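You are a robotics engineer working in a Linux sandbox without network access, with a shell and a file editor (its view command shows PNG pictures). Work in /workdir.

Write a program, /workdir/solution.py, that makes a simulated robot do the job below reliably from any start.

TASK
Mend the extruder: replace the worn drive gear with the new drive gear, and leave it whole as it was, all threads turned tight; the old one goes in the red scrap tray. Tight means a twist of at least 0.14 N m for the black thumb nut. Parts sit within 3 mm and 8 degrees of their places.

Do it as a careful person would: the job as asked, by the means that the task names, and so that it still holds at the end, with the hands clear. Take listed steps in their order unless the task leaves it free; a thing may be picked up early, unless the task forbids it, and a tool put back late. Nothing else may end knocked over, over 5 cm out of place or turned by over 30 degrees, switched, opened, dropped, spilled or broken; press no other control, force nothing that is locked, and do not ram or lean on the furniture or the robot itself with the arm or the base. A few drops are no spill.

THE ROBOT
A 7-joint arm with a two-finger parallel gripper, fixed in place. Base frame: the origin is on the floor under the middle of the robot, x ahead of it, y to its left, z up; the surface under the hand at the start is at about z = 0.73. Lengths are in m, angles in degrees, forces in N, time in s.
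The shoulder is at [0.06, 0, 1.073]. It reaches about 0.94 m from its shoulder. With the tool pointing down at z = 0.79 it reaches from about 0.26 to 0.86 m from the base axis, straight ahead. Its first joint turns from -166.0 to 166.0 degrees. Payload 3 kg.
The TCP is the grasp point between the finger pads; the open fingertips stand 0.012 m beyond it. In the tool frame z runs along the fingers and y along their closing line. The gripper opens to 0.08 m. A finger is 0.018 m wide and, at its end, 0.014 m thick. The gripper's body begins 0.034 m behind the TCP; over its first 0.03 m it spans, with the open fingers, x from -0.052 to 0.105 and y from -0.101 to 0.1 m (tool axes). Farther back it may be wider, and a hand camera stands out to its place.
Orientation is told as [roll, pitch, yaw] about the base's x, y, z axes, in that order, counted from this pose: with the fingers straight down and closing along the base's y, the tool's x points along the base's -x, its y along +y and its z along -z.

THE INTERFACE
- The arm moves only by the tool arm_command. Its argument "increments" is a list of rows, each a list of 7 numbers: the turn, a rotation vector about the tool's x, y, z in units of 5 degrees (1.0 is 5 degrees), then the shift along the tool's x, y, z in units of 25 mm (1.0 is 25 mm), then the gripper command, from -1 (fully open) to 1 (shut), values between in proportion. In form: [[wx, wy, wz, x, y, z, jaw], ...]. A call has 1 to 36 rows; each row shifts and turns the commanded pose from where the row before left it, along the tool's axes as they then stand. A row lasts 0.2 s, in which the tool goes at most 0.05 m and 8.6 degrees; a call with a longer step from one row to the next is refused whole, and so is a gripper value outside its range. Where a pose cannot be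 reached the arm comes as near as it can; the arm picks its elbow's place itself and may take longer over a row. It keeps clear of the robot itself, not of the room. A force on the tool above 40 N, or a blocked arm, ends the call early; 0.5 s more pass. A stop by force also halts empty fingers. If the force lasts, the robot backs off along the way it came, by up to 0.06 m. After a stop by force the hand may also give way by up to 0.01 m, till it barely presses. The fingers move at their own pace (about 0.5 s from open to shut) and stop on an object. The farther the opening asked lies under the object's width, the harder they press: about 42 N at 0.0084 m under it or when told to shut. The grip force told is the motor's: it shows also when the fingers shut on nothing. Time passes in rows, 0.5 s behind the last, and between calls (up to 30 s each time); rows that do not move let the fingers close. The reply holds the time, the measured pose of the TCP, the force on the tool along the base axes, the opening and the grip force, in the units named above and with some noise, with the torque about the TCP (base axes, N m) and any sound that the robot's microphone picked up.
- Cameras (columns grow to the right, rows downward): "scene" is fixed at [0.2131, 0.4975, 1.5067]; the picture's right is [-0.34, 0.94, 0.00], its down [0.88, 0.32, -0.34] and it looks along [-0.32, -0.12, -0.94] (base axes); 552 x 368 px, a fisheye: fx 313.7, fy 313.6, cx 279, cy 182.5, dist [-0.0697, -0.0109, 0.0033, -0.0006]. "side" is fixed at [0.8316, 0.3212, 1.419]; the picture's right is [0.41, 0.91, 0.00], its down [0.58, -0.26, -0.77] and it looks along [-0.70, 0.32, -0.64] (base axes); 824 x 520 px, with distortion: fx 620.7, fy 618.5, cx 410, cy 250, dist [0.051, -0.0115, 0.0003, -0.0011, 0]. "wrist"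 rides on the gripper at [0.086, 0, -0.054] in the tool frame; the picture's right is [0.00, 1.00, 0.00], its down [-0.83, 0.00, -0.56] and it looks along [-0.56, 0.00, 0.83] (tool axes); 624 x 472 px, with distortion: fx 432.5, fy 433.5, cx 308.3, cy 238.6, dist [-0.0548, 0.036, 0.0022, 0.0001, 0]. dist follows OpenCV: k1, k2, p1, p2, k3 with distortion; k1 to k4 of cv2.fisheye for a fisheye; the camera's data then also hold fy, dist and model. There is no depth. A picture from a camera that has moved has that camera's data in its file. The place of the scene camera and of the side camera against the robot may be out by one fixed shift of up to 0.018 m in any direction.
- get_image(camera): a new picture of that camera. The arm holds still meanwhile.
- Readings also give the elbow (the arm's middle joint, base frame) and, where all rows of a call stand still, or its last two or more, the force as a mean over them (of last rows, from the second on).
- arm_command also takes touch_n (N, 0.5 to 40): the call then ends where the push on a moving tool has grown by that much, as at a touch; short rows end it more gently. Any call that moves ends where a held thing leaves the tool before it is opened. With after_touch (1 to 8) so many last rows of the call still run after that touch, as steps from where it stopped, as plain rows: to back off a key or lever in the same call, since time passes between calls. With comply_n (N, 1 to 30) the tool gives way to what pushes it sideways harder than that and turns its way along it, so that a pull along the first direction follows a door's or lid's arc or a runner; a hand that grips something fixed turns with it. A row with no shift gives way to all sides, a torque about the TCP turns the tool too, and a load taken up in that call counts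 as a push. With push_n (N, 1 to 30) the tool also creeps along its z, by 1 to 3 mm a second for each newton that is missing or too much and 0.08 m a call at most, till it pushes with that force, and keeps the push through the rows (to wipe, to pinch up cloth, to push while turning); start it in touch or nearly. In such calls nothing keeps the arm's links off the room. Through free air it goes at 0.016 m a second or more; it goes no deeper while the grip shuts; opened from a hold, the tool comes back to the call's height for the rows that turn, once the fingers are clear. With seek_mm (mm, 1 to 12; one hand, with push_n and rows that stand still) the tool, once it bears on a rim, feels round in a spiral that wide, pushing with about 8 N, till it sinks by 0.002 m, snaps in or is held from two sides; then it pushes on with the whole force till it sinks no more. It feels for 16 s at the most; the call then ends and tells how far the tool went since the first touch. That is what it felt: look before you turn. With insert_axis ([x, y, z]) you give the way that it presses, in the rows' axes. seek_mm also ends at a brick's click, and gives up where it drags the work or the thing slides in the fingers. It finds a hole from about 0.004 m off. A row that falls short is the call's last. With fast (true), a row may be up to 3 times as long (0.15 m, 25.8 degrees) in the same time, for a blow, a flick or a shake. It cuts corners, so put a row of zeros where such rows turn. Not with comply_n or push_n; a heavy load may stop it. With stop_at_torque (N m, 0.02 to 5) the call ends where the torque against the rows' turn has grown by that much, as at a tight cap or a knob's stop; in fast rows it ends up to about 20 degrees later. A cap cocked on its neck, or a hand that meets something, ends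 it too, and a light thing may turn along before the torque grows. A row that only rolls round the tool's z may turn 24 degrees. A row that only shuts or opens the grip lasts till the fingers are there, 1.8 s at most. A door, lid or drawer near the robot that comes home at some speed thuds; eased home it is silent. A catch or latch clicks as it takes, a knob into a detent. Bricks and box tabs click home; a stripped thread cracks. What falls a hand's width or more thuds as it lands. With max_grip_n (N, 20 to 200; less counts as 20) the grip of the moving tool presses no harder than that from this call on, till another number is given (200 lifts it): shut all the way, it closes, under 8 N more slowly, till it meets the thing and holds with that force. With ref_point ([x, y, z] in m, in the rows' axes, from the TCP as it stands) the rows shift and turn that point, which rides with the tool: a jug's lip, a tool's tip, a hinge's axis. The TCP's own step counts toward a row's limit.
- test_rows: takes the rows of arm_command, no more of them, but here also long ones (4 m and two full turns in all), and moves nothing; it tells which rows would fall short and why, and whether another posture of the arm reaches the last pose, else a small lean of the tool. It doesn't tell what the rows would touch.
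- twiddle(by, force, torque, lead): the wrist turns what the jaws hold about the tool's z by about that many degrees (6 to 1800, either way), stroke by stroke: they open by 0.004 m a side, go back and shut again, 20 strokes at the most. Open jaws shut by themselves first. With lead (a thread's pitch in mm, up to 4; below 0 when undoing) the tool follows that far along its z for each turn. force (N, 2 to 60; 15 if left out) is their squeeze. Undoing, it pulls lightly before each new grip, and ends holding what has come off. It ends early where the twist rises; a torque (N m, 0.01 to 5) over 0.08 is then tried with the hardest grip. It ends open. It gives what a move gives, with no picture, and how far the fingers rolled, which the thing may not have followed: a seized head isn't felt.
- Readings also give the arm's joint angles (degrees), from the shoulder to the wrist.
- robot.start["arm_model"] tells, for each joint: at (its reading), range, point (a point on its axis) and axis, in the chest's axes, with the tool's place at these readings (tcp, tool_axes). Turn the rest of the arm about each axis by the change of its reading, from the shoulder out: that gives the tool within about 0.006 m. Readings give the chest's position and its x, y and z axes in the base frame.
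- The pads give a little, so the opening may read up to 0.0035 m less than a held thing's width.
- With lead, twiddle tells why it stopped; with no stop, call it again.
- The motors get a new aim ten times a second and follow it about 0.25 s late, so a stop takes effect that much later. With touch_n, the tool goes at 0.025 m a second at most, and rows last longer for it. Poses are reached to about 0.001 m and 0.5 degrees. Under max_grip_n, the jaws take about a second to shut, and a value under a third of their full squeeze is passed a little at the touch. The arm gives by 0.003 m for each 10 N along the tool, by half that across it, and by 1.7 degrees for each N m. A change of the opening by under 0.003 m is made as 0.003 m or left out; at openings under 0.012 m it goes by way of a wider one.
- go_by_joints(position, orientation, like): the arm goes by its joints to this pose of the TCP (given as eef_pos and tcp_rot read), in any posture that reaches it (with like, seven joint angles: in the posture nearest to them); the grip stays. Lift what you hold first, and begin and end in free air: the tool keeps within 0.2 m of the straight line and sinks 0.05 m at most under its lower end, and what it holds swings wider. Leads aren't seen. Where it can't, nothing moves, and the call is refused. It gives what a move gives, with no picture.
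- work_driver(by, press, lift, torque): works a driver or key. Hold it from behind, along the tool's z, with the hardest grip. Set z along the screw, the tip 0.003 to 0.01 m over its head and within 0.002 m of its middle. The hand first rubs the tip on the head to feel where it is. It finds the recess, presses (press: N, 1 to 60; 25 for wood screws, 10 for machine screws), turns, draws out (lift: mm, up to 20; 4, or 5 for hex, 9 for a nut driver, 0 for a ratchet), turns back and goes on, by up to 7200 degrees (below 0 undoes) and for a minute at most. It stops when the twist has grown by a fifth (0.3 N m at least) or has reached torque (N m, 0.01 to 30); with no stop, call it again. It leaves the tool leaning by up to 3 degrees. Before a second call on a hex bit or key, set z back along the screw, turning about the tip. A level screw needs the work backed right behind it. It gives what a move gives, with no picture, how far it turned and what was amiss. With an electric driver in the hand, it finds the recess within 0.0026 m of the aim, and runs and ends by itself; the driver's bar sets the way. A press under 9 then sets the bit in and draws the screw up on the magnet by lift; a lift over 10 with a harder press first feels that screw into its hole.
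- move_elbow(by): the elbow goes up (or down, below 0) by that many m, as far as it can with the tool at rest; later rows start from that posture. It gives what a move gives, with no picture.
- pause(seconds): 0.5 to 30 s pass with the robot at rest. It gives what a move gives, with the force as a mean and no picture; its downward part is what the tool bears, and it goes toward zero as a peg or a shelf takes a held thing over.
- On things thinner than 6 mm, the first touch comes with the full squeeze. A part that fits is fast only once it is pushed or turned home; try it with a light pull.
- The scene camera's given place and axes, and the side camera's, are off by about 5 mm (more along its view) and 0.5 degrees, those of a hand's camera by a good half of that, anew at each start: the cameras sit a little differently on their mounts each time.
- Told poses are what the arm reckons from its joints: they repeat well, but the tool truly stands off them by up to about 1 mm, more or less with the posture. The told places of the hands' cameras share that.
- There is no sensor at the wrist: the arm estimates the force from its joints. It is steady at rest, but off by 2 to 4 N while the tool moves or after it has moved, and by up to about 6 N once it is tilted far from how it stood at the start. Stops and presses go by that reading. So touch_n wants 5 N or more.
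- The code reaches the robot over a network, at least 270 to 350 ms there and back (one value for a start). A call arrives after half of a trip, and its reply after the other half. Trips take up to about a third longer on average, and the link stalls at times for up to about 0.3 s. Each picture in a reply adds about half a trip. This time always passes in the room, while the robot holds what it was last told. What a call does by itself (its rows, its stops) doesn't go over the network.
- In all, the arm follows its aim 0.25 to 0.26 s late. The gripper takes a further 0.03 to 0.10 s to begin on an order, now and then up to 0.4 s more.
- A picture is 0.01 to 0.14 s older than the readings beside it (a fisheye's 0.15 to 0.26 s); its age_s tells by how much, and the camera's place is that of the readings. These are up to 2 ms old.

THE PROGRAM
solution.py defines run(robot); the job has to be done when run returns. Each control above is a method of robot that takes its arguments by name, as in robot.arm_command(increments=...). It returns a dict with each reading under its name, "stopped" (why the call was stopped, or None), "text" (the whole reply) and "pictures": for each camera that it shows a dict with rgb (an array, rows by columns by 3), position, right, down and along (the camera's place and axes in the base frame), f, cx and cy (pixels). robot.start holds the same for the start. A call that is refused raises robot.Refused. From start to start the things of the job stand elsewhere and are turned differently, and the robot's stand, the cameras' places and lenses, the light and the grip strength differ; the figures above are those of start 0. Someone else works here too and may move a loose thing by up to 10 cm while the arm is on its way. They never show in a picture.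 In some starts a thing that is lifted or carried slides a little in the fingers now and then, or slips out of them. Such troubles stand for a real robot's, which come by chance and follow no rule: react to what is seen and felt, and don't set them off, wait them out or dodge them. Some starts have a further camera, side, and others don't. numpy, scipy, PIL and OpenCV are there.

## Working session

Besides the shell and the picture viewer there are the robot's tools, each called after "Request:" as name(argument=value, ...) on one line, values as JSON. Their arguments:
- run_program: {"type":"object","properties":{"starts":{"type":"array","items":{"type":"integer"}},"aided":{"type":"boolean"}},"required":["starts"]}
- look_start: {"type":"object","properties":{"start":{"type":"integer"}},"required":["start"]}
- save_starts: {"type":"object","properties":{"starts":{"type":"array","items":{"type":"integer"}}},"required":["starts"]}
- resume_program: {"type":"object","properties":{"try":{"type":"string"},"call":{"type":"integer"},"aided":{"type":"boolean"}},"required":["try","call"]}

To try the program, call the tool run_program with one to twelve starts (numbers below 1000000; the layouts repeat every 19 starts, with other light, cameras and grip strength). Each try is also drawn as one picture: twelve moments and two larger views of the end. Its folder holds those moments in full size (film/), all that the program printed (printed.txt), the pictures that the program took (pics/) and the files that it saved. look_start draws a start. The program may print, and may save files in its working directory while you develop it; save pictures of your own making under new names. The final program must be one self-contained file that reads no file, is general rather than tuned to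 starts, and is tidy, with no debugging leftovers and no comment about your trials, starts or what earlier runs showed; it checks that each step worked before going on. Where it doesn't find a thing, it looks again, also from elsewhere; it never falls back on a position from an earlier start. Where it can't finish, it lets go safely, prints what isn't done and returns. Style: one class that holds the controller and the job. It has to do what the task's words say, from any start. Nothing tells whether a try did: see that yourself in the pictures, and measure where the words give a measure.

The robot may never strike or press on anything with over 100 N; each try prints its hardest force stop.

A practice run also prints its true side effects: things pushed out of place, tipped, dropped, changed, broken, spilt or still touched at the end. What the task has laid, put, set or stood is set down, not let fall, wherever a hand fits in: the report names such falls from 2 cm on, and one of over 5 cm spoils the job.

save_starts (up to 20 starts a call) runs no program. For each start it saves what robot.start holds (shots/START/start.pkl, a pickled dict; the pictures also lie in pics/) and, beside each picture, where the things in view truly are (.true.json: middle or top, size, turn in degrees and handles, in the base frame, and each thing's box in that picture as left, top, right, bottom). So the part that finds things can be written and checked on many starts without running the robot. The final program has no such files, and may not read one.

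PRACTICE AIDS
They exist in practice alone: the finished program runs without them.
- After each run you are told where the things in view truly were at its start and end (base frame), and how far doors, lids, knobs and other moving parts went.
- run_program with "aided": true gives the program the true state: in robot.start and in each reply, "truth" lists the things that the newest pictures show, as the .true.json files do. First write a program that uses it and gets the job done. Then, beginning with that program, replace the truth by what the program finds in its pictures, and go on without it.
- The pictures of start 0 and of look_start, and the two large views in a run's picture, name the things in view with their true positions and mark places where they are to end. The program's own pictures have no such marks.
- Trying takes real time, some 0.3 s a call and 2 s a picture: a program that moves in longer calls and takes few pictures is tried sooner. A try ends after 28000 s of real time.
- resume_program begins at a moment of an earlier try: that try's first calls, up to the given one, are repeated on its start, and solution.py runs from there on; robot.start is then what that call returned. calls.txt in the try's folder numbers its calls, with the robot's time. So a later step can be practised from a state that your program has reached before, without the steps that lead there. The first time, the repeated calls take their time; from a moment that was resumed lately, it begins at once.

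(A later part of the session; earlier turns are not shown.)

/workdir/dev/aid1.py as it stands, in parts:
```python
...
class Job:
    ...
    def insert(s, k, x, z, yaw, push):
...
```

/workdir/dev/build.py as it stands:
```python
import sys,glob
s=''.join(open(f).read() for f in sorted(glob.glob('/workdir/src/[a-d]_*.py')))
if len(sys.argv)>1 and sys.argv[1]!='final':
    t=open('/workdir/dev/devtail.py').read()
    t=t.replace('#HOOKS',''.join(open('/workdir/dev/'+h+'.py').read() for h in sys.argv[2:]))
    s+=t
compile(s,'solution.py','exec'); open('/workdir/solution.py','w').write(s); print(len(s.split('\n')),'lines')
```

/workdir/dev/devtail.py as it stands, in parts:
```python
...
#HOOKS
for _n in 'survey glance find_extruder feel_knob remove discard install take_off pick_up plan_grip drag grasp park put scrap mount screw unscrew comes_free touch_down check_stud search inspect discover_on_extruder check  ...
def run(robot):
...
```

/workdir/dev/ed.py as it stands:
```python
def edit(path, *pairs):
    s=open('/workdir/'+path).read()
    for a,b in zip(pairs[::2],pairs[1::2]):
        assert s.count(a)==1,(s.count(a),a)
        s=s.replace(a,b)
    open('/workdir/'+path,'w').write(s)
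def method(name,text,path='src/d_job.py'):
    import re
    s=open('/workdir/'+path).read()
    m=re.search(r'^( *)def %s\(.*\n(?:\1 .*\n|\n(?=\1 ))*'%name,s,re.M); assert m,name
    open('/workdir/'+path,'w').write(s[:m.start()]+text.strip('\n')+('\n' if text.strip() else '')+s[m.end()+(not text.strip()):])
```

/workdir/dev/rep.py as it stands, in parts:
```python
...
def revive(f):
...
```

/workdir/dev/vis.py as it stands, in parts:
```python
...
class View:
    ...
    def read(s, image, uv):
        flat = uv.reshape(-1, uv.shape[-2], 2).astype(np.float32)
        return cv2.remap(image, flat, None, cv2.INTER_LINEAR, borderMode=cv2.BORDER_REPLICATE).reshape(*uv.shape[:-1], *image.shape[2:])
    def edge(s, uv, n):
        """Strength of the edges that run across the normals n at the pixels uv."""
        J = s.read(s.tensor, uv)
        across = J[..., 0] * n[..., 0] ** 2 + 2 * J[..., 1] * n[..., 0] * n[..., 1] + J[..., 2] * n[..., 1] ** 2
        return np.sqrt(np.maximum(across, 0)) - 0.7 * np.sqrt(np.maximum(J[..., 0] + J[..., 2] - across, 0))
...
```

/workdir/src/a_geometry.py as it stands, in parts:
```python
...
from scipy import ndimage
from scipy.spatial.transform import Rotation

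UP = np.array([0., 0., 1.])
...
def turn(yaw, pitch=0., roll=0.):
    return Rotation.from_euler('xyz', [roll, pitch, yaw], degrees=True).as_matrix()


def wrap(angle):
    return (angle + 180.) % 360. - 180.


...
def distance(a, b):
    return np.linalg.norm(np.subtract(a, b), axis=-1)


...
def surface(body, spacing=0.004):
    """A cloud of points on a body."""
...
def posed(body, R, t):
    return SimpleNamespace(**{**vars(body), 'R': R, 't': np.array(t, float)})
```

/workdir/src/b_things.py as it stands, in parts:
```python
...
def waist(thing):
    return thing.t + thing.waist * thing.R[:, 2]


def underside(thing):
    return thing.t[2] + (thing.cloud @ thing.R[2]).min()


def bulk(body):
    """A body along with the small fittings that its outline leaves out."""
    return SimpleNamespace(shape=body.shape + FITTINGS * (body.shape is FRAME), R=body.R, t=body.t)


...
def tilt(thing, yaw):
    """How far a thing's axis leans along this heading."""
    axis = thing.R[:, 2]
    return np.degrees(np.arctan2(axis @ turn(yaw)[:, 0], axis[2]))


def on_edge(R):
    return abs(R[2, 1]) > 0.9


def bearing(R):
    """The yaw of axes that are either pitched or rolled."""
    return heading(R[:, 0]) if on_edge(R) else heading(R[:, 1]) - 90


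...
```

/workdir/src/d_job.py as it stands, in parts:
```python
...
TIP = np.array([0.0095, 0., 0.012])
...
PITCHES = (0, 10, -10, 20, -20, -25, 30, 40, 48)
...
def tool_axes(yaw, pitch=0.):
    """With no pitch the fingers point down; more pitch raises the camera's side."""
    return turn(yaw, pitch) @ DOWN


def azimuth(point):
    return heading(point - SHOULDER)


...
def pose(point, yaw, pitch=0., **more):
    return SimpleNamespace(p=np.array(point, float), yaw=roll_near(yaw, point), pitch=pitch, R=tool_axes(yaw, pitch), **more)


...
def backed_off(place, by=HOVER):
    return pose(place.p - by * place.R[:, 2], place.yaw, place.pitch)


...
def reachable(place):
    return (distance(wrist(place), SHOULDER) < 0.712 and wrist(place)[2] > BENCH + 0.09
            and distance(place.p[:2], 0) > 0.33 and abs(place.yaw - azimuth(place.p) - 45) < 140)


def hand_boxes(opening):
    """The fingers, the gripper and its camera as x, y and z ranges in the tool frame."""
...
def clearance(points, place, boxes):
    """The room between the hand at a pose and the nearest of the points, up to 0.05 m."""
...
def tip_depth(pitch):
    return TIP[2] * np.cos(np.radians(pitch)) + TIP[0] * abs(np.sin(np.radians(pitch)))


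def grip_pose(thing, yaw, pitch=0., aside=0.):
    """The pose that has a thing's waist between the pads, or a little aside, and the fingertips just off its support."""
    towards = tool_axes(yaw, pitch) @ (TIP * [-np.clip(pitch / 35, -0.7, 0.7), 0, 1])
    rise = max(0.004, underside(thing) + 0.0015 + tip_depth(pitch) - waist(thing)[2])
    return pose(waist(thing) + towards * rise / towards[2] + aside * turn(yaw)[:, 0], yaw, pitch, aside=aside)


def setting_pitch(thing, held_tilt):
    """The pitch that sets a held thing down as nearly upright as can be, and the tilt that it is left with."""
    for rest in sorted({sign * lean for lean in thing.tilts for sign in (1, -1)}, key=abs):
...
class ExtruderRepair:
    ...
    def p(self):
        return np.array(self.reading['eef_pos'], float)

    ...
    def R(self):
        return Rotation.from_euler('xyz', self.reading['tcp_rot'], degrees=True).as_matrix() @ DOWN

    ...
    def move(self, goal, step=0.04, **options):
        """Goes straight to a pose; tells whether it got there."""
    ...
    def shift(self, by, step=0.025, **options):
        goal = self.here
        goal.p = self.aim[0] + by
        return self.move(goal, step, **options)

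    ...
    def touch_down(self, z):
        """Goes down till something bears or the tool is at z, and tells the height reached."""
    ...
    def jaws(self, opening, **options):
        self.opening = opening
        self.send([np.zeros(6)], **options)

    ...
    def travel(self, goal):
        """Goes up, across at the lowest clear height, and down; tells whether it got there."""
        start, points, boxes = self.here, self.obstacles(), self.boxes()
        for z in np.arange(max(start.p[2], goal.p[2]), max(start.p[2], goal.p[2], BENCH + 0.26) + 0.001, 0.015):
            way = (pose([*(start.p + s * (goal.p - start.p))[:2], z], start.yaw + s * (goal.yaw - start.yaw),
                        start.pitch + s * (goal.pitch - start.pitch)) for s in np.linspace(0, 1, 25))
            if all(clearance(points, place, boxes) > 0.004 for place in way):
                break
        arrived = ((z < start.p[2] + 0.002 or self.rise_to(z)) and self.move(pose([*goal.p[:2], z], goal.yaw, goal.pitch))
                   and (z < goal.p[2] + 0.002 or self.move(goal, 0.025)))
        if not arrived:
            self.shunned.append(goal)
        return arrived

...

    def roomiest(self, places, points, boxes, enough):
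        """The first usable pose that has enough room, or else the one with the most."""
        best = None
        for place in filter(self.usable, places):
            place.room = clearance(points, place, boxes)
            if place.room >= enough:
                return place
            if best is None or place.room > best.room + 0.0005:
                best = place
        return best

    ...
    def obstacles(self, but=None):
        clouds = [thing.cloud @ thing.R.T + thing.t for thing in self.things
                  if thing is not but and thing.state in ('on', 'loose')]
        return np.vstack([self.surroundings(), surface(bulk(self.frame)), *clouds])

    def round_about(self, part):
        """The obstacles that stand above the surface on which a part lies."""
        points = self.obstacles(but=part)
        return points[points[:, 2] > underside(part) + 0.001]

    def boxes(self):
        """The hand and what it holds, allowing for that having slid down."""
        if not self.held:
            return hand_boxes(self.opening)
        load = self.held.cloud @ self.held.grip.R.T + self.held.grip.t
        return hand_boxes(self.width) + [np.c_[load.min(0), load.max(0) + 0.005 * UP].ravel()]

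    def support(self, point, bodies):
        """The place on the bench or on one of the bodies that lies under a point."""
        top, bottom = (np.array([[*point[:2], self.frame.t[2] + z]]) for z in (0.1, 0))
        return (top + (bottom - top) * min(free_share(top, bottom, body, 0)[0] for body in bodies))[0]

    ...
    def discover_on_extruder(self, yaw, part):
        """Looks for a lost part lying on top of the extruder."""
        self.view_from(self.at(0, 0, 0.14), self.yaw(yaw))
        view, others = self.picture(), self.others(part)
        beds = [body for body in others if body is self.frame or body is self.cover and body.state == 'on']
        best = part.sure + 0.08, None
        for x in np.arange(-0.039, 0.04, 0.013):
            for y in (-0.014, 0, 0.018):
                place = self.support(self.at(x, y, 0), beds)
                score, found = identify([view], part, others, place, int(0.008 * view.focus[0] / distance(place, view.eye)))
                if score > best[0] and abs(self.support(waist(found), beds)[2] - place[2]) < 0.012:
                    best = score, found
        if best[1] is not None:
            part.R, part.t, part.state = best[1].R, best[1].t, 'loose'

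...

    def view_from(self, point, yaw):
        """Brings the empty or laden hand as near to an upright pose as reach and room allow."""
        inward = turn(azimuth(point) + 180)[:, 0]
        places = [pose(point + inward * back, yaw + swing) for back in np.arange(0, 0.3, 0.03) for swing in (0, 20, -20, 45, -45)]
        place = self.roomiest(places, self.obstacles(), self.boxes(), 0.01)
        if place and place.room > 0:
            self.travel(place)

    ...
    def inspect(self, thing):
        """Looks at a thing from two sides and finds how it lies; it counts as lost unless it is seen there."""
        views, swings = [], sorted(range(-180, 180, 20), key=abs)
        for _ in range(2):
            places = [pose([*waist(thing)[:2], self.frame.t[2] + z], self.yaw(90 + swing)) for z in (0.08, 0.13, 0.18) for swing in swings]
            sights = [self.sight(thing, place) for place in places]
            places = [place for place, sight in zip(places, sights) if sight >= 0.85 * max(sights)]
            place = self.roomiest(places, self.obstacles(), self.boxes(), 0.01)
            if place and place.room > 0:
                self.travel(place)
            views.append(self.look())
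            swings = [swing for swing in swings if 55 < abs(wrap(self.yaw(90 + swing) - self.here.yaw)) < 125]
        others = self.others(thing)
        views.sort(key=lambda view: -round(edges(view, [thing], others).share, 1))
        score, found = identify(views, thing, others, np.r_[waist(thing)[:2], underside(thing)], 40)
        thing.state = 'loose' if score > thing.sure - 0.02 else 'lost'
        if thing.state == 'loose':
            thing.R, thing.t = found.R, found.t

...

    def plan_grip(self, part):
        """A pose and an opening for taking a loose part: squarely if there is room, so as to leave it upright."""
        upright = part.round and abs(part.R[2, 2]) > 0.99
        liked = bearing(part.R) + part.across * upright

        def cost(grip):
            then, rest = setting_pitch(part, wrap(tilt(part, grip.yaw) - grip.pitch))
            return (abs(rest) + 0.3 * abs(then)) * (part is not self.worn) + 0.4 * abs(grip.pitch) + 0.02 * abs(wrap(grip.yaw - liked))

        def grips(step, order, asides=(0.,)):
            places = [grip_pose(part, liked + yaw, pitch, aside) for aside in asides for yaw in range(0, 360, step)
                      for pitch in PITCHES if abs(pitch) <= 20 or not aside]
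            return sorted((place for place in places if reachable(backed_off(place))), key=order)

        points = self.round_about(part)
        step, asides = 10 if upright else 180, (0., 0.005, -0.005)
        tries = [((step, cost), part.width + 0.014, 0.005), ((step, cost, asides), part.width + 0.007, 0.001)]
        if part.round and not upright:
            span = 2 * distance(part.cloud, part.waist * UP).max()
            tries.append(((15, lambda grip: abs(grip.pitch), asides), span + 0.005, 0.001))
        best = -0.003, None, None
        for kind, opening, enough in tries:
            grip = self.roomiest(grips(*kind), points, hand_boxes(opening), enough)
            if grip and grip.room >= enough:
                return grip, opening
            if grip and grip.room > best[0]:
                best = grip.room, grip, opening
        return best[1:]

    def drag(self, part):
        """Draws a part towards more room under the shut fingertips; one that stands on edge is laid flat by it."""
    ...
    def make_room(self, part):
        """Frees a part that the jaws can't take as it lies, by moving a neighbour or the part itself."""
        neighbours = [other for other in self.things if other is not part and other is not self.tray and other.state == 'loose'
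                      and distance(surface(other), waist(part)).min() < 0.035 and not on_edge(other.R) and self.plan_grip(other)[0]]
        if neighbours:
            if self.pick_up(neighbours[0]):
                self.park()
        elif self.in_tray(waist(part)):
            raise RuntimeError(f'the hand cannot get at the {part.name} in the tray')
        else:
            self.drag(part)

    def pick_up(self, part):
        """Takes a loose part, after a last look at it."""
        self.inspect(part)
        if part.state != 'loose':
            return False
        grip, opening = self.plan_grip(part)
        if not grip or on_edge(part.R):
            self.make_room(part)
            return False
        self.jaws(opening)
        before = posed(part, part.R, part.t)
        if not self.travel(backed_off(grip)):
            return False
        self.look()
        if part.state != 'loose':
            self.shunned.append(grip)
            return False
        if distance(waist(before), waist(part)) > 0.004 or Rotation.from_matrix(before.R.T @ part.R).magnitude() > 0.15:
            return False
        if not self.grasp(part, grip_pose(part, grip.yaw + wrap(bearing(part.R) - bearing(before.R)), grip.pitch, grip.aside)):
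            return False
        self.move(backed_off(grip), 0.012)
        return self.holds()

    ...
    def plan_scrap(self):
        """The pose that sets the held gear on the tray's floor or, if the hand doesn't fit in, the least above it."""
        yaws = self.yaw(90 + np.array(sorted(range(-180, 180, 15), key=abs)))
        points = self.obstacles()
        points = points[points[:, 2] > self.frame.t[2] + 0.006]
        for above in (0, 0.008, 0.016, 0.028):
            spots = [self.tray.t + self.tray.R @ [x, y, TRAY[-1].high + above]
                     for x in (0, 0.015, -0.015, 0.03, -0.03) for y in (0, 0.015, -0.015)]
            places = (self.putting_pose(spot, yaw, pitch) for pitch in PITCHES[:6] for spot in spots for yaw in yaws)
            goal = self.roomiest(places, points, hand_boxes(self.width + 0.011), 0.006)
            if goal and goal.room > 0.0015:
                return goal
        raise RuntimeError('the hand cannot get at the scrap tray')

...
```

```bash
cd /workdir && export OMP_NUM_THREADS=1; awk '/> install cover/{f=1} f' runs/037_start100/log.txt | grep 'seen \|< plan_grip\|< grasp\|> put\|< mount\|drag\|push\|touch_down' | cut -c1-150 | head -34; cat > /tmp/p.py <<'E'
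exec(open('/workdir/dev/rep.py').read().split("if __name__")[0])
j,v,d=revive(sorted(glob.glob('runs/036_start61/v*'))[-1]); p=j.new
print('in tray',((waist(p)-j.tray.t)@j.tray.R*1000).round(),wrap(bearing(p.R)-bearing(j.tray.R)),'frame',((waist(p)-j.frame.t)@j.frame.R*1000).round(),wrap(bearing(p.R)-j.yaw(0)))
tr=surface(j.tray); tr=tr[tr[:,2]>underside(p)+0.001]; fr=surface(bulk(j.frame))
for yaw in (0,180):
    for pitch in PITCHES:
        g=grip_pose(p,bearing(p.R)+yaw,pitch); print(yaw,pitch,reachable(g),'tray %.1f ext %.1f'%(1000*clearance(tr,g,hand_boxes(0.02)),1000*clearance(fr,g,hand_boxes(0.02))),end=' | ')
    print()
E
python /tmp/p.py
```

```text
 511.7 #127    seen cover loose [0.1135, 0.646, 0.743] tilt 90 yaw -15 | true err [0.5, 0.0, 0.0] tilt 90 yaw -15.0
 511.7 #127   < plan_grip (None, None) 
 511.7 #127   > drag cover
 523.9 #131    > touch_down 0.7665
 526.1 #132    < touch_down 0.7696 
 526.1 #133       push [0.1195, 0.6522, 0.7695] [0.2, -1.0, 6.7]
 527.5 #134       push [0.1259, 0.6764, 0.7698] [-2.2, -3.3, 5.7]
 542.3 #140    seen cover loose [0.1197, 0.6703, 0.743] tilt 90 yaw -15 | true err [-0.3, 0.3, 0.0] tilt 90 yaw -15.0
 542.3 #140   < plan_grip (None, None) 
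 542.3 #140   > drag cover
 554.5 #144    > touch_down 0.7665
 556.6 #145    < touch_down 0.7696 
 556.6 #146       push [0.1259, 0.6765, 0.7695] [-0.7, -3.2, 7.1]
 558.0 #147       push [0.1195, 0.6538, 0.7696] [-1.3, 0.8, 7.0]
 572.5 #153    seen cover loose [0.1135, 0.6473, 0.743] tilt 90 yaw -15 | true err [0.5, 0.3, 0.0] tilt 90 yaw -15.0
 572.5 #153   < plan_grip (None, None) 
 572.5 #153   > drag cover
 579.3 #157    > touch_down 0.7650
 581.5 #158    < touch_down 0.7683 
 581.5 #159       push [0.1134, 0.6486, 0.7683] [-1.3, -0.1, 7.3]
 583.0 #160       push [0.1073, 0.6248, 0.7682] [-1.4, 1.7, 8.0]
 595.7 #166    seen cover loose [0.1071, 0.6249, 0.743] tilt 90 yaw -14 | true err [0.1, -0.1, 0.0] tilt 90 yaw -15.0
 595.7 #166   < plan_grip (None, None) 
 595.7 #166   > drag cover
 602.4 #170    > touch_down 0.7650
 604.6 #171    < touch_down 0.7683 
 604.6 #172       push [0.1076, 0.6255, 0.7682] [-1.4, 0.5, 6.4]
 606.0 #173       push [0.1135, 0.6502, 0.7684] [-2.0, -2.4, 5.6]
 618.7 #179    seen cover loose [0.1136, 0.6495, 0.743] tilt 90 yaw -15 | true err [-0.4, 0.5, 0.0] tilt 90 yaw -15.0
 618.7 #179   < plan_grip (None, None) 
 618.7 #179   > drag cover
 625.3 #183    > touch_down 0.7650
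 627.5 #184    < touch_down 0.7681 
 627.5 #185       push [0.1139, 0.6507, 0.7681] [-2.7, -2.0, 7.6]
in tray [-23.  22.  10.] 162.80190730455877 frame [  3. -75.  10.] 150.9712826225724
0 0 True tray -9.5 ext -22.0 | 0 10 True tray -9.0 ext -22.0 | 0 -10 True tray -8.8 ext -18.1 | 0 20 True tray -8.2 ext -19.7 | 0 -20 True tray -7.7 ext -7.7 | 0 -25 True tray -7.3 ext -5.3 | 0 30 True tray -7.5 ext -31.4 | 0 40 True tray -6.7 ext -23.0 | 0 48 True tray -7.5 ext -30.9 | 
180 0 True tray -9.5 ext -22.0 | 180 10 True tray -8.8 ext -18.1 | 180 -10 True tray -9.0 ext -22.0 | 180 20 True tray -7.7 ext -7.7 | 180 -20 True tray -8.2 ext -19.7 | 180 -25 True tray -8.0 ext -26.2 | 180 30 True tray -7.6 ext -4.0 | 180 40 True tray -7.6 ext -0.5 | 180 48 True tray -9.4 ext 3.1 | 
```

```bash
cd /workdir && cat > /tmp/e7.py <<'E'
import sys; sys.path.insert(0,'dev')
from ed import *
method('grip_pose','''
def grip_pose(thing, yaw, pitch=0., aside=0.):
    """The pose that has a thing between the pads, or a little aside, and the fingertips just off its support."""
    towards = tool_axes(yaw, pitch) @ (TIP * [-np.clip(pitch / 35, -0.7, 0.7), 0, 1])
    rise = max(0.004, underside(thing) + 0.0015 + tip_depth(pitch) - waist(thing)[2])
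    across = (thing.cloud - thing.waist * UP) @ thing.R.T @ turn(yaw)[:, 1]
    middle = waist(thing) + turn(yaw) @ [aside, (across.min() + across.max()) / 2, 0]
    return pose(middle + towards * rise / towards[2], yaw, pitch, aside=aside, span=np.ptp(across))
''')
method('roomiest','''
    def roomiest(self, places, points, enough, boxes):
        """The first usable pose with enough room for the boxes of the hand there, or else the one with the most."""
        best = None
        for place in filter(self.usable, places):
            place.room = clearance(points, place, boxes(place))
            if place.room >= enough:
                return place
            if best is None or place.room > best.room + 0.0005:
                best = place
        return best

    def go_to_any(self, places):
        """Brings the empty or laden hand to the first of the poses that reach and room allow."""
        place = self.roomiest(places, self.obstacles(), 0.01, lambda _: self.boxes())
        if place and place.room > 0:
            self.travel(place)
''')
method('view_from','''
    def view_from(self, point, yaw):
        """Brings the hand as near to an upright pose as it can go."""
        inward = turn(azimuth(point) + 180)[:, 0]
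        self.go_to_any(pose(point + inward * back, yaw + swing) for back in np.arange(0, 0.3, 0.03) for swing in (0, 20, -20, 45, -45))
''')
method('plan_grip','''
    def plan_grip(self, part):
        """A pose and an opening for taking a loose part: squarely if there is room, so as to leave it upright."""
        upright = part.round and abs(part.R[2, 2]) > 0.99
        liked = bearing(part.R) + part.across * upright

        def cost(grip):
            then, rest = setting_pitch(part, wrap(tilt(part, grip.yaw) - grip.pitch))
            return (abs(rest) + 0.3 * abs(then)) * (part is not self.worn) + 0.4 * abs(grip.pitch) + 0.02 * abs(wrap(grip.yaw - liked))

        def grips(step, asides):
            places = [grip_pose(part, liked + yaw, pitch, aside) for aside in asides for yaw in range(0, 360, step)
                      for pitch in PITCHES if abs(pitch) <= 20 or not aside]
            return sorted((place for place in places if reachable(backed_off(place))),
                          key=cost if step == square else lambda grip: abs(grip.pitch))

        square, anywhere = 10 if upright else 180, (0., 0.005, -0.005)
        tries = [(square, (0.,), 0.0135, 0.005), (square, anywhere, 0.0065, 0.001)] * (not on_edge(part.R))
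        tries += [(15, anywhere, 0.005, 0.001)] * (part.round and not upright)
        points, best = self.round_about(part), (-0.003, None, None)
        for step, asides, gap, enough in tries:
            grip = self.roomiest(grips(step, asides), points, enough, lambda place: hand_boxes(place.span + gap))
            if grip and grip.room >= enough:
                return grip, grip.span + gap
            if grip and grip.room > best[0]:
                best = grip.room, grip, grip.span + gap
        return best[1:]
''')
method('drag','''
    def nudge(self, part):
        """Moves a part towards more room with the shut fingertips: draws it by its top, or tips it over if it is on edge."""
        points, top = self.round_about(part), np.r_[waist(part)[:2], surface(part)[:, 2].max()]
        tipping = on_edge(part.R)
        ways = [0.025 * turn(bearing(part.R) + yaw)[:, 1] for yaw in range(0, 360, 180 if tipping else 15)]
        way = max(ways, key=lambda way: sum(distance(points[:, :2], (top + share * way)[:2]).min() for share in (0.4, 0.8, 1.2)))
        start = top - (way + 0.006 * UP) * tipping
        places = (pose(start - tool_axes(yaw, pitch) @ (TIP * [-np.sign(pitch), 0, 1]), yaw, pitch)
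                  for pitch in PITCHES for yaw in range(0, 360, 15))
        place = self.roomiest(places, np.vstack([points, points - way]), 0.004, lambda _: hand_boxes(0.))
        if not place or place.room < -0.003:
            raise RuntimeError(f'the hand cannot get at the {part.name}')
        self.jaws(0.)
        if self.travel(backed_off(place)) and self.move(backed_off(place, 0. if tipping else 0.006), 0.01):
            if tipping:
                self.shift(1.1 * way, 0.004, touch_n=10)
            else:
                self.touch_down(place.p[2] - 0.003)
                self.shift(way, 0.003, push_n=7)
            part.t = part.t + 0.8 * way
        self.move(backed_off(self.here), 0.01)
''')
edit('src/d_job.py',
"self.drag(part)","self.nudge(part)",
" and not on_edge(other.R) and self"," and self",
"        if not grip or on_edge(part.R):","        if not grip:",
"""            places = [place for place, sight in zip(places, sights) if sight >= 0.85 * max(sights)]
            place = self.roomiest(places, self.obstacles(), self.boxes(), 0.01)
            if place and place.room > 0:
                self.travel(place)
""","""            self.go_to_any(place for place, sight in zip(places, sights) if sight >= 0.85 * max(sights))
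""",
"goal = self.roomiest(places, points, hand_boxes(self.width + 0.011), 0.006)","goal = self.roomiest(places, points, 0.006, lambda _: hand_boxes(self.width + 0.011))")
edit('src/b_things.py',"    return abs(R[2, 1]) > 0.9","    return bool(abs(R[2, 1]) > 0.9)")
edit('dev/devtail.py',"plan_grip drag","plan_grip nudge")
E
python /tmp/e7.py; python dev/build.py dev h_nat h_resume;  echo "$(ls $PWD/runs/032_start100/v014*) remove:cover,install:cover" > dev/resume.txt
```

```text
1521 lines
```

Request:
resume_program(try="032_start100", call=174, aided=true)

```text
start 100: the program ran to its end; ended at 739 s after 241 calls; force stops 0; side effects: none; picture: runs/038_start100/film.png
truly, at the start (base frame, m): new drive gear middle [0.136, 0.541, 0.739], turned 173.0 degrees; extruder cover middle [0.16, 0.733, 0.801], turned 8.0 degrees; black thumb nut middle [0.121, 0.728, 0.813], turned 8.0 degrees; black thumb nut middle [0.198, 0.739, 0.813], turned 8.0 degrees; feed knob middle [0.16, 0.733, 0.817], turned 8.0 degrees; worn drive gear middle [0.16, 0.733, 0.786], turned 8.0 degrees; red scrap tray top [0.256, 0.671, 0.734], turned 62.0 degrees; red scrap tray middle [0.256, 0.671, 0.742], turned 62.0 degrees
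truly, at the end (base frame, m): new drive gear middle [0.136, 0.541, 0.739], turned 173.0 degrees; extruder cover middle [0.16, 0.734, 0.801], turned 8.0 degrees; black thumb nut middle [0.179, 0.595, 0.737], turned -149.0 degrees; black thumb nut middle [0.035, 0.716, 0.737], turned -145.0 degrees; feed knob middle [0.08, 0.582, 0.739], turned -50.0 degrees; worn drive gear middle [0.16, 0.733, 0.786], turned 8.0 degrees; red scrap tray top [0.256, 0.671, 0.734], turned 62.0 degrees; red scrap tray middle [0.256, 0.671, 0.742], turned 62.0 degrees; extruder leaflet middle [0.246, 0.936, 0.863], turned 2.0 degrees; blue fuse middle [-0.195, 0.638, 0.749], turned 8.0 degrees
338 cover slipped [-48, -49, 104] -> loose [-58, -80, 13] tilt 90 (true 90 err 1)
remove:cover done
install:cover done
time 739 calls 241 pictures 46 cpu 29
```

```bash
cd /workdir && grep 'seen \|< plan_grip\|< grasp\|> put\|< mount\|nudge' runs/038_start100/log.txt | cut -c1-150 | head -20; echo "$(ls $PWD/runs/032_start61/v043*) install:new,discard:worn" > dev/resume.txt
```

```text
 337.9 #11    seen cover loose [0.1136, 0.646, 0.743] tilt 90 yaw -15 | true err [0.6, 0.0, 0.0] tilt 90 yaw -15.0
 345.5 #15    seen cover loose [0.1135, 0.6461, 0.743] tilt 90 yaw -15 | true err [0.5, 0.1, 0.0] tilt 90 yaw -15.0
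 345.5 #15   < plan_grip (None, None) 
 345.5 #15   < plan_grip (pose([0.1083, 0.6197, 0.7435] y78 p0 room 0.0098), 0.0368) 
 353.1 #19     seen feed knob loose [0.1083, 0.6193, 0.7382] tilt 0 yaw -82 | true err [0.3, 0.3, -0.8] tilt 0 yaw -69.0
 353.1 #19    < plan_grip (pose([0.1083, 0.6193, 0.7435] y78 p0 room 0.0102), 0.0368) 
 365.5 #28    < grasp True feed knob held [0.1086, 0.6191, 0.7382] tilt 0 yaw -82 | true err [0.6, 0.1, -0.8] tilt 0 yaw -69.0
 369.0 #31    > put pose([0.08, 0.581, 0.7434] y98 p0) 0 0
 383.1 #41    seen cover loose [0.1136, 0.646, 0.743] tilt 90 yaw -15 | true err [0.6, 0.0, 0.0] tilt 90 yaw -15.0
 383.1 #41   < plan_grip (None, None) 
 383.1 #41   > nudge cover
 409.3 #52    seen cover loose [0.1096, 0.6308, 0.7345] tilt 0 yaw -15 | true err [0.6, -0.2, 0.5] tilt 0 yaw -15.0
 409.3 #52   < plan_grip (None, None) 
 409.3 #52   > nudge cover
 429.7 #64    seen cover loose [0.1285, 0.6424, 0.7345] tilt 0 yaw -14 | true err [0.5, 0.4, 0.5] tilt 0 yaw -15.0
 429.7 #64   < plan_grip (None, None) 
 429.7 #64   > nudge cover
 450.2 #76    seen cover loose [0.1064, 0.6506, 0.7345] tilt 0 yaw -15 | true err [0.4, -0.4, 0.5] tilt 0 yaw -15.0
 450.2 #76   < plan_grip (None, None) 
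 450.2 #76   > nudge cover
```

Request:
resume_program(try="032_start61", call=297, aided=true)

```text
start 61: the program ran to its end; ended at 746 s after 139 calls; force stops 0; side effects: none; picture: runs/039_start61/film.png
truly, at the start (base frame, m): new drive gear middle [0.59, -0.374, 0.739], turned -28.0 degrees; extruder cover middle [0.533, -0.396, 0.801], turned -99.0 degrees; black thumb nut middle [0.539, -0.357, 0.813], turned -99.0 degrees; black thumb nut middle [0.527, -0.434, 0.813], turned -99.0 degrees; feed knob middle [0.533, -0.396, 0.817], turned -99.0 degrees; worn drive gear middle [0.533, -0.396, 0.786], turned -99.0 degrees; red scrap tray top [0.432, -0.403, 0.734], turned -110.0 degrees; red scrap tray middle [0.432, -0.403, 0.742], turned -110.0 degrees; extruder leaflet middle [0.773, -0.358, 0.863], turned -100.0 degrees
truly, at the end (base frame, m): new drive gear middle [0.533, -0.395, 0.786], turned -68.0 degrees; extruder cover middle [0.349, -0.527, 0.734], turned 171.0 degrees; black thumb nut middle [0.45, -0.523, 0.737], turned 120.0 degrees; black thumb nut middle [0.413, -0.273, 0.737], turned 125.0 degrees; feed knob middle [0.49, -0.287, 0.739], turned 171.0 degrees; worn drive gear middle [0.436, -0.373, 0.743], turned -94.0 degrees; red scrap tray top [0.432, -0.398, 0.734], turned -111.0 degrees; red scrap tray middle [0.432, -0.398, 0.742], turned -111.0 degrees; extruder leaflet middle [0.773, -0.358, 0.863], turned -100.0 degrees
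630 new ge slipped [-132, -112, 58] -> loose [-125, -117, 6] tilt 90 (true 90 err 2)
install:new done
discard:worn done
time 746 calls 139 pictures 30 cpu 8
```

```bash
cd /workdir && cat > /tmp/e8.py <<'E'
import sys; sys.path.insert(0,'dev')
from ed import *
edit('src/a_geometry.py',"from scipy.spatial.transform","from scipy.spatial import KDTree\nfrom scipy.spatial.transform")
edit('src/d_job.py',
"""        tipping = on_edge(part.R)
        ways = [0.025 * turn(bearing(part.R) + yaw)[:, 1] for yaw in range(0, 360, 180 if tipping else 15)]
        way = max(ways, key=lambda way: sum(distance(points[:, :2], (top + share * way)[:2]).min() for share in (0.4, 0.8, 1.2)))
""","""        tipping, way = on_edge(part.R), self.way_out(part)
""",
"square, anywhere = 10 if upright else 180, (0., 0.005, -0.005)","square, anywhere = 10 if upright else 180, np.array([0, 1, -1]) * (0.005 if part.round else 0.03)",
"""    def nudge(self, part):
""",'''    def way_out(self, part):
        """The shortest free shift of a part that leaves room to grip it."""
        points, cloud = self.round_about(part), surface(part)
        low = KDTree(points[points[:, 2] < cloud[:, 2].max() + 0.02, :2])

        def promise(way):
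            moved = posed(part, part.R, part.t + way)
            grips = (grip_pose(moved, bearing(part.R) + yaw) for yaw in range(0, 360, 30 if part.round else 180))
            room = max(clearance(points, grip, hand_boxes(grip.span + 0.007)) for grip in grips)
            gap = min(low.query((cloud + share * way)[:, :2])[0].min() for share in np.linspace(0.3, 1, 5))
            return min(room, 0.01) + 10 * min(gap, 0.004) - 0.05 * distance(way, 0)

        step, lengths = (180, (0.025,)) if on_edge(part.R) else (20, (0.025, 0.045, 0.07))
        return max((length * turn(bearing(part.R) + yaw)[:, 1] for yaw in range(0, 360, step) for length in lengths), key=promise)

    def nudge(self, part):
''',
"np.vstack([points, points - way])","np.vstack([points, points - way / 2, points - way])",
"part.t + 0.8 * way","part.t + 0.85 * way")
E
python /tmp/e8.py; python dev/build.py dev h_drop; cat > /tmp/p.py <<'E'
exec(open('/workdir/dev/rep.py').read().split("if __name__")[0])
for f in sorted(glob.glob('runs/038_start100/v*pick_up-inspect*'))[7:22:2]:
    j,v,d=revive(f); p=j.cover; t0=time.time(); g=j.plan_grip(p)[0]; w=j.way_out(p); p.t=p.t+w; g2=j.plan_grip(p)[0]
    print(f[-34:-20],g and (round(g.room,4),g.aside,g.pitch),(w@j.frame.R*1000).round(),g2 and (round(g2.room,4),g2.aside,g2.pitch),'%.1fs'%(time.time()-t0))
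E
OMP_NUM_THREADS=1 python /tmp/p.py
```

```text
1534 lines
0/v014_install (np.float64(-0.0013), np.float64(-0.03), 0) [ -1. -25.   0.] (np.float64(0.0064), np.float64(-0.03), 0) 0.3s
0/v016_install None [-30. -33.   0.] (np.float64(0.006), np.float64(-0.03), 0) 0.3s
0/v018_install None [-43.  56.   0.] (np.float64(0.0054), 0.0, 10) 0.3s
0/v020_install None [ 21. -13.   0.] None 0.4s
0/v022_install None [-43.  55.   0.] (np.float64(0.0026), np.float64(0.0), 0) 0.3s
0/v024_install None [-17. -42.   0.] (np.float64(0.0055), 0.0, -10) 0.3s
0/v026_install None [-44.  55.   0.] (np.float64(0.0047), np.float64(0.0), 0) 0.3s
0/v028_install None [ 21. -13.   0.] None 0.4s
```

Request:
run_program(starts=[111,112,113,114,115,116,117,118], aided=true)

```text
start 111: the program ran to its end; ended at 1229 s after 669 calls; force stops 0; side effects: ext wheel on the floor; picture: runs/040_start111/film.png
truly, at the start (base frame, m): new drive gear middle [0.65, -0.012, 0.739], turned -148.0 degrees; extruder cover middle [0.601, -0.129, 0.801], turned -88.0 degrees; black thumb nut middle [0.6, -0.09, 0.813], turned -88.0 degrees; black thumb nut middle [0.603, -0.168, 0.813], turned -88.0 degrees; feed knob middle [0.601, -0.129, 0.817], turned -88.0 degrees; worn drive gear middle [0.601, -0.129, 0.786], turned -88.0 degrees; red scrap tray top [0.491, -0.123, 0.734], turned -126.0 degrees
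truly, at the end (base frame, m): new drive gear middle [0.602, -0.129, 0.786], turned -118.0 degrees; extruder cover middle [0.602, -0.129, 0.801], turned -88.0 degrees; black thumb nut middle [0.6, -0.09, 0.813], turned 176.0 degrees; black thumb nut middle [0.603, -0.168, 0.813], turned 39.0 degrees; feed knob middle [-0.043, -0.184, 0.012], turned 97.0 degrees; worn drive gear middle [0.492, -0.123, 0.743], turned -88.0 degrees; red scrap tray top [0.49, -0.122, 0.734], turned -125.0 degrees; red scrap tray middle [0.49, -0.122, 0.742], turned -125.0 degrees; extruder leaflet middle [0.825, -0.182, 0.863], turned -92.0 degrees; blue fuse middle [0.542, 0.234, 0.749], turned -88.0 degrees
199 first  dropped [-120, -60, 85] -> loose [-120, -60, 10] tilt 0 (true 0 err 1)
337 second dropped [53, -33, 109] -> loose [104, -155, 3] tilt 180 (true 180 err 1)
369 cover dropped [154, -77, 105] -> loose [151, -69, 4] tilt 0 (true 0 err 1)
391 worn g dropped [0, 0, 90] -> on [0, 0, 61] tilt 0 (true 0 err 1)
705 second dropped [106, -152, 12] -> loose [104, -155, 3] tilt 180 (true 180 err 0)
833 second dropped [-32, -29, 109] -> loose [-41, -42, 11] tilt 40 (true 39 err 1)
1222 feed k dropped [16, -9, 107] -> lost [-490, -24, 8] tilt 0 (true 90 err 1088)
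Stopped, as the feed knob is nowhere to be seen. Not done: put on the feed knob; check the work.
time 1229 calls 669 pictures 105 cpu 54

start 112: the program ran to its end; ended at 1288 s after 712 calls; force stops 1, the hardest at 50 N; side effects: ext nut1 on the floor; picture: runs/040_start112/film.png
truly, at the start (base frame, m): new drive gear middle [0.237, 0.756, 0.739], turned 105.0 degrees; extruder cover middle [0.323, 0.694, 0.801], turned -4.0 degrees; black thumb nut middle [0.284, 0.697, 0.813], turned -4.0 degrees; black thumb nut middle [0.362, 0.692, 0.813], turned -4.0 degrees; feed knob middle [0.323, 0.694, 0.817], turned -4.0 degrees; worn drive gear middle [0.323, 0.694, 0.786], turned -4.0 degrees; red scrap tray top [0.372, 0.601, 0.734], turned -51.0 degrees; red fuse middle [-0.095, 0.673, 0.749], turned -4.0 degrees; blue fuse middle [-0.043, 0.67, 0.749], turned -4.0 degrees; grey relay middle [-0.066, 0.72, 0.753], turned -4.0 degrees; fuse holder middle [-0.066, 0.724, 0.738], turned -4.0 degrees
truly, at the end (base frame, m): new drive gear middle [0.323, 0.694, 0.786], turned 95.0 degrees; extruder cover middle [0.324, 0.694, 0.801], turned -4.0 degrees; black thumb nut middle [0.284, 0.697, 0.813], turned 87.0 degrees; black thumb nut middle [2.201, -0.448, 0.01], turned -18.0 degrees; feed knob middle [0.207, 0.616, 0.739], turned -103.0 degrees; worn drive gear middle [0.371, 0.601, 0.743], turned -18.0 degrees; red scrap tray top [0.372, 0.601, 0.734], turned -51.0 degrees; red scrap tray middle [0.372, 0.601, 0.742], turned -51.0 degrees; extruder leaflet middle [0.41, 0.923, 0.863], turned -3.0 degrees; blue fuse middle [-0.043, 0.67, 0.749], turned -4.0 degrees
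342 second dropped [-51, -28, 109] -> loose [-37, -136, 11] tilt 40 (true 0 err 1)
392 cover dropped [-220, -59, 71] -> loose [-162, 3, 4] tilt 0 (true 0 err 1)
669 first  sought -> loose [-40, -138, 10] tilt 0 (true 0 err 1)
740 first  dropped [4, -192, 84] -> loose [20, -185, 9] tilt 90 (true 90 err 1)
784 first  dropped [13, -168, 58] -> loose [41, -166, 3] tilt 180 (true 90 err 53)
891 first  dropped [-25, -160, 109] -> loose [-27, -159, 10] tilt 0 (true 0 err 1)
FORCE 913.7 ['pick_up', 'nudge'] ['push_n'] stopped in row 13: the force on the tool passed its limit at 50 N (the
1278 second sought -> loose [-652, 87, 9] tilt 90 (true 0 err 620)
Stopped, as the hand cannot get at the second thumb nut. Not done: put on the second thumb nut; put on the feed knob; check the work.
time 1288 calls 712 pictures 149 cpu 101

start 113: the program ran to its end; ended at 818 s after 463 calls; force stops 0; side effects: none; picture: runs/040_start113/film.png
truly, at the start (base frame, m): new drive gear middle [0.566, 0.467, 0.739], turned 148.0 degrees; extruder cover middle [0.554, 0.538, 0.801], turned -35.0 degrees; black thumb nut middle [0.522, 0.561, 0.813], turned -35.0 degrees; black thumb nut middle [0.586, 0.516, 0.813], turned -35.0 degrees; feed knob middle [0.554, 0.538, 0.817], turned -35.0 degrees; worn drive gear middle [0.554, 0.538, 0.786], turned -35.0 degrees; red scrap tray top [0.446, 0.57, 0.734], turned -70.0 degrees; blue fuse middle [0.229, 0.709, 0.749], turned -35.0 degrees; red scrap tray middle [0.446, 0.57, 0.742], turned -70.0 degrees; red fuse middle [0.186, 0.738, 0.749], turned -35.0 degrees; grey relay middle [0.235, 0.763, 0.753], turned -35.0 degrees; fuse holder middle [0.237, 0.766, 0.738], turned -35.0 degrees; green terminal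 plug middle [0.266, 0.807, 0.748], turned -35.0 degrees
truly, at the end (base frame, m): new drive gear middle [0.554, 0.538, 0.786], turned 142.0 degrees; extruder cover middle [0.553, 0.538, 0.801], turned -35.0 degrees; black thumb nut middle [0.522, 0.561, 0.813], turned -121.0 degrees; black thumb nut middle [0.586, 0.516, 0.813], turned -145.0 degrees; feed knob middle [0.554, 0.538, 0.817], turned -35.0 degrees; worn drive gear middle [0.446, 0.57, 0.743], turned -49.0 degrees; red scrap tray top [0.446, 0.571, 0.734], turned -70.0 degrees; red scrap tray middle [0.446, 0.571, 0.742], turned -70.0 degrees; extruder leaflet middle [0.743, 0.681, 0.863], turned -31.0 degrees; blue fuse middle [0.229, 0.709, 0.749], turned -35.0 degrees
312 cover dropped [-24, -122, 104] -> loose [-68, -157, 4] tilt 0 (true 0 err 197)
334 worn g dropped [0, 0, 101] -> on [0, 0, 61] tilt 0 (unseen)
The extruder is mended and the worn gear is in the scrap tray.
time 818 calls 463 pictures 44 cpu 13

start 114: the program ran to its end; ended at 871 s after 467 calls; force stops 0; side effects: none; picture: runs/040_start114/film.png
truly, at the start (base frame, m): new drive gear middle [0.188, 0.586, 0.739], turned -101.0 degrees; extruder cover middle [0.284, 0.69, 0.801], turned -11.0 degrees; black thumb nut middle [0.245, 0.697, 0.813], turned -11.0 degrees; black thumb nut middle [0.322, 0.682, 0.813], turned -11.0 degrees; feed knob middle [0.284, 0.69, 0.817], turned -11.0 degrees; worn drive gear middle [0.284, 0.69, 0.786], turned -11.0 degrees; red scrap tray top [0.474, 0.673, 0.734], turned -11.0 degrees; red fuse middle [-0.134, 0.724, 0.749], turned -11.0 degrees; blue fuse middle [-0.083, 0.714, 0.749], turned -11.0 degrees; grey relay middle [-0.099, 0.766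, 0.753], turned -11.0 degrees; fuse holder middle [-0.098, 0.77, 0.738], turned -11.0 degrees; green terminal plug middle [-0.088, 0.819, 0.748], turned -11.0 degrees
truly, at the end (base frame, m): new drive gear middle [0.284, 0.69, 0.786], turned -101.0 degrees; extruder cover middle [0.284, 0.69, 0.801], turned -11.0 degrees; black thumb nut middle [0.245, 0.697, 0.813], turned -101.0 degrees; black thumb nut middle [0.322, 0.682, 0.813], turned -131.0 degrees; feed knob middle [0.284, 0.69, 0.817], turned -11.0 degrees; worn drive gear middle [0.473, 0.675, 0.743], turned -11.0 degrees; red scrap tray top [0.474, 0.673, 0.734], turned -11.0 degrees; red scrap tray middle [0.474, 0.673, 0.742], turned -11.0 degrees; extruder leaflet middle [0.265, 0.937, 0.863], turned -9.0 degrees; blue fuse middle [-0.083, 0.714, 0.749], turned -11.0 degrees
333 cover dropped [24, -123, 104] -> loose [24, -115, 4] tilt 0 (true 0 err 154)
The extruder is mended and the worn gear is in the scrap tray.
time 871 calls 467 pictures 48 cpu 14

start 115: the program ran to its end; ended at 1153 s after 619 calls; force stops 0; side effects: none; picture: runs/040_start115/film.png
truly, at the start (base frame, m): new drive gear middle [0.232, 0.69, 0.739], turned 121.0 degrees; extruder cover middle [0.319, 0.723, 0.801], turned -9.0 degrees; black thumb nut middle [0.281, 0.729, 0.813], turned -9.0 degrees; black thumb nut middle [0.358, 0.717, 0.813], turned -9.0 degrees; feed knob middle [0.319, 0.723, 0.817], turned -9.0 degrees; worn drive gear middle [0.319, 0.723, 0.786], turned -9.0 degrees; red scrap tray top [0.425, 0.743, 0.734], turned -133.0 degrees; blue fuse middle [-0.048, 0.734, 0.749], turned -9.0 degrees
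truly, at the end (base frame, m): new drive gear middle [0.32, 0.723, 0.786], turned -39.0 degrees; extruder cover middle [0.32, 0.723, 0.801], turned -9.0 degrees; black thumb nut middle [0.281, 0.729, 0.813], turned -98.0 degrees; black thumb nut middle [0.358, 0.717, 0.813], turned -131.0 degrees; feed knob middle [0.319, 0.723, 0.817], turned -6.0 degrees; worn drive gear middle [0.418, 0.733, 0.743], turned -69.0 degrees; red scrap tray top [0.425, 0.743, 0.734], turned -133.0 degrees; red scrap tray middle [0.425, 0.743, 0.742], turned -133.0 degrees; extruder leaflet middle [0.326, 0.937, 0.863], turned -9.0 degrees; blue fuse middle [-0.048, 0.734, 0.749], turned -9.0 degrees
448 cover dropped [-180, -59, 79] -> loose [-180, -59, 4] tilt 0 (true 0 err 1)
495 cover dropped [-180, -59, 54] -> loose [-165, -66, 4] tilt 0 (true 180 err 1)
588 first  dropped [79, -81, 85] -> loose [79, -81, 10] tilt 0 (true 0 err 1)
934 feed k dropped [1, -100, 28] -> loose [0, -99, 8] tilt 0 (true 0 err 2)
971 feed k dropped [0, -99, 107] -> loose [10, -41, 8] tilt 180 (true 180 err 2)
The extruder is mended and the worn gear is in the scrap tray.
time 1153 calls 619 pictures 86 cpu 28

start 116: the program ran to its end; ended at 960 s after 534 calls; force stops 0; side effects: none; picture: runs/040_start116/film.png
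truly, at the start (base frame, m): new drive gear middle [0.0, 0.648, 0.739], turned -39.0 degrees; extruder cover middle [0.051, 0.728, 0.801], turned 10.0 degrees; black thumb nut middle [0.013, 0.721, 0.813], turned 10.0 degrees; black thumb nut middle [0.09, 0.735, 0.813], turned 10.0 degrees; feed knob middle [0.051, 0.728, 0.817], turned 10.0 degrees; worn drive gear middle [0.051, 0.728, 0.786], turned 10.0 degrees; red scrap tray top [0.174, 0.779, 0.734], turned -107.0 degrees
truly, at the end (base frame, m): new drive gear middle [0.051, 0.728, 0.786], turned -28.0 degrees; extruder cover middle [0.051, 0.728, 0.801], turned 10.0 degrees; black thumb nut middle [0.013, 0.721, 0.813], turned -78.0 degrees; black thumb nut middle [0.09, 0.735, 0.813], turned -125.0 degrees; feed knob middle [0.051, 0.728, 0.817], turned 10.0 degrees; worn drive gear middle [0.177, 0.778, 0.743], turned 73.0 degrees; red scrap tray top [0.174, 0.779, 0.734], turned -107.0 degrees; red scrap tray middle [0.174, 0.779, 0.742], turned -107.0 degrees; extruder leaflet middle [-0.032, 0.943, 0.863], turned 9.0 degrees
340 worn g dropped [0, 0, 127] -> on [0, 0, 61] tilt 0 (true 0 err 1)
456 cover dropped [-79, -180, 45] -> loose [-83, -179, 4] tilt 0 (true 0 err 1)
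696 second dropped [-141, -61, 109] -> loose [-118, 25, 3] tilt 180 (true 180 err 0)
740 second dropped [100, -100, 85] -> loose [122, -107, 10] tilt 0 (true 0 err 1)
The extruder is mended and the worn gear is in the scrap tray.
time 960 calls 534 pictures 61 cpu 18

start 117: the program ran to its end; ended at 1200 s after 646 calls; force stops 0; side effects: none; picture: runs/040_start117/film.png
truly, at the start (base frame, m): new drive gear middle [0.04, 0.678, 0.739], turned 26.0 degrees; extruder cover middle [0.251, 0.675, 0.801], turned -5.0 degrees; black thumb nut middle [0.212, 0.679, 0.813], turned -5.0 degrees; black thumb nut middle [0.29, 0.672, 0.813], turned -5.0 degrees; feed knob middle [0.251, 0.675, 0.817], turned -5.0 degrees; red scrap tray top [0.18, 0.582, 0.734], turned 176.0 degrees; red fuse middle [-0.168, 0.665, 0.749], turned -5.0 degrees; blue fuse middle [-0.116, 0.661, 0.749], turned -5.0 degrees; grey relay middle [-0.138, 0.711, 0.753], turned -5.0 degrees
truly, at the end (base frame, m): new drive gear middle [0.251, 0.675, 0.786], turned 26.0 degrees; extruder cover middle [0.25, 0.675, 0.801], turned -5.0 degrees; black thumb nut middle [0.212, 0.679, 0.813], turned -96.0 degrees; black thumb nut middle [0.29, 0.672, 0.813], turned -91.0 degrees; feed knob middle [0.251, 0.675, 0.817], turned -1.0 degrees; worn drive gear middle [0.179, 0.583, 0.743], turned -5.0 degrees; red scrap tray top [0.179, 0.582, 0.734], turned 176.0 degrees; red scrap tray middle [0.179, 0.582, 0.742], turned 176.0 degrees; extruder leaflet middle [0.205, 0.861, 0.863], turned 7.0 degrees; blue fuse middle [-0.116, 0.661, 0.749], turned -5.0 degrees
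213 first  dropped [140, -60, 78] -> loose [140, -61, 10] tilt 0 (true 0 err 1)
691 second dropped [40, -160, 30] -> loose [40, -160, 10] tilt 0 (true 0 err 1)
752 second dropped [40, -73, 110] -> loose [0, -121, 3] tilt 180 (true 180 err 0)
834 second sought -> loose [69, -179, 3] tilt 180 (true 180 err 0)
876 second sought -> loose [108, -181, 9] tilt 90 (true 90 err 1)
965 second dropped [64, -142, 85] -> loose [64, -142, 10] tilt 0 (true 0 err 1)
The extruder is mended and the worn gear is in the scrap tray.
time 1200 calls 646 pictures 87 cpu 27

start 118: the program ran to its end; ended at 843 s after 485 calls; force stops 0; side effects: ext scrap was pushed out of place; picture: runs/040_start118/film.png
truly, at the start (base frame, m): new drive gear middle [0.59, -0.374, 0.739], turned -28.0 degrees; extruder cover middle [0.533, -0.396, 0.801], turned -99.0 degrees; black thumb nut middle [0.539, -0.357, 0.813], turned -99.0 degrees; black thumb nut middle [0.527, -0.434, 0.813], turned -99.0 degrees; feed knob middle [0.533, -0.396, 0.817], turned -99.0 degrees; worn drive gear middle [0.533, -0.396, 0.786], turned -99.0 degrees; red scrap tray top [0.432, -0.403, 0.734], turned -110.0 degrees; red scrap tray middle [0.432, -0.403, 0.742], turned -110.0 degrees
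truly, at the end (base frame, m): 
192 first  dropped [-31, -3, 110] -> on [-39, 0, 91] tilt 0 (true 0 err 1)
339 second dropped [-86, -126, 109] -> loose [-63, -150, 3] tilt 180 (true 0 err 205)
375 cover dropped [49, -49, 103] -> loose [57, -34, 13] tilt 90 (true 0 err 88)
443 new ge dropped [-30, 60, 53] -> loose [-29, 83, 6] tilt 90 (true 0 err 25)
480 new ge dropped [-29, 100, 71] -> loose [-29, 100, 6] tilt 90 (true 0 err 42)
538 new ge dropped [-31, 103, 26] -> loose [-130, 125, 6] tilt 90 (true 0 err 121)
757 cover sought -> loose [63, -37, 13] tilt 90 (true 0 err 93)
Stopped, as the hand cannot get at the cover. Not done: put on the cover; put on the first thumb nut; put on the second thumb nut; put on the feed knob; check the work.
time 842 calls 485 pictures 81 cpu 44
```

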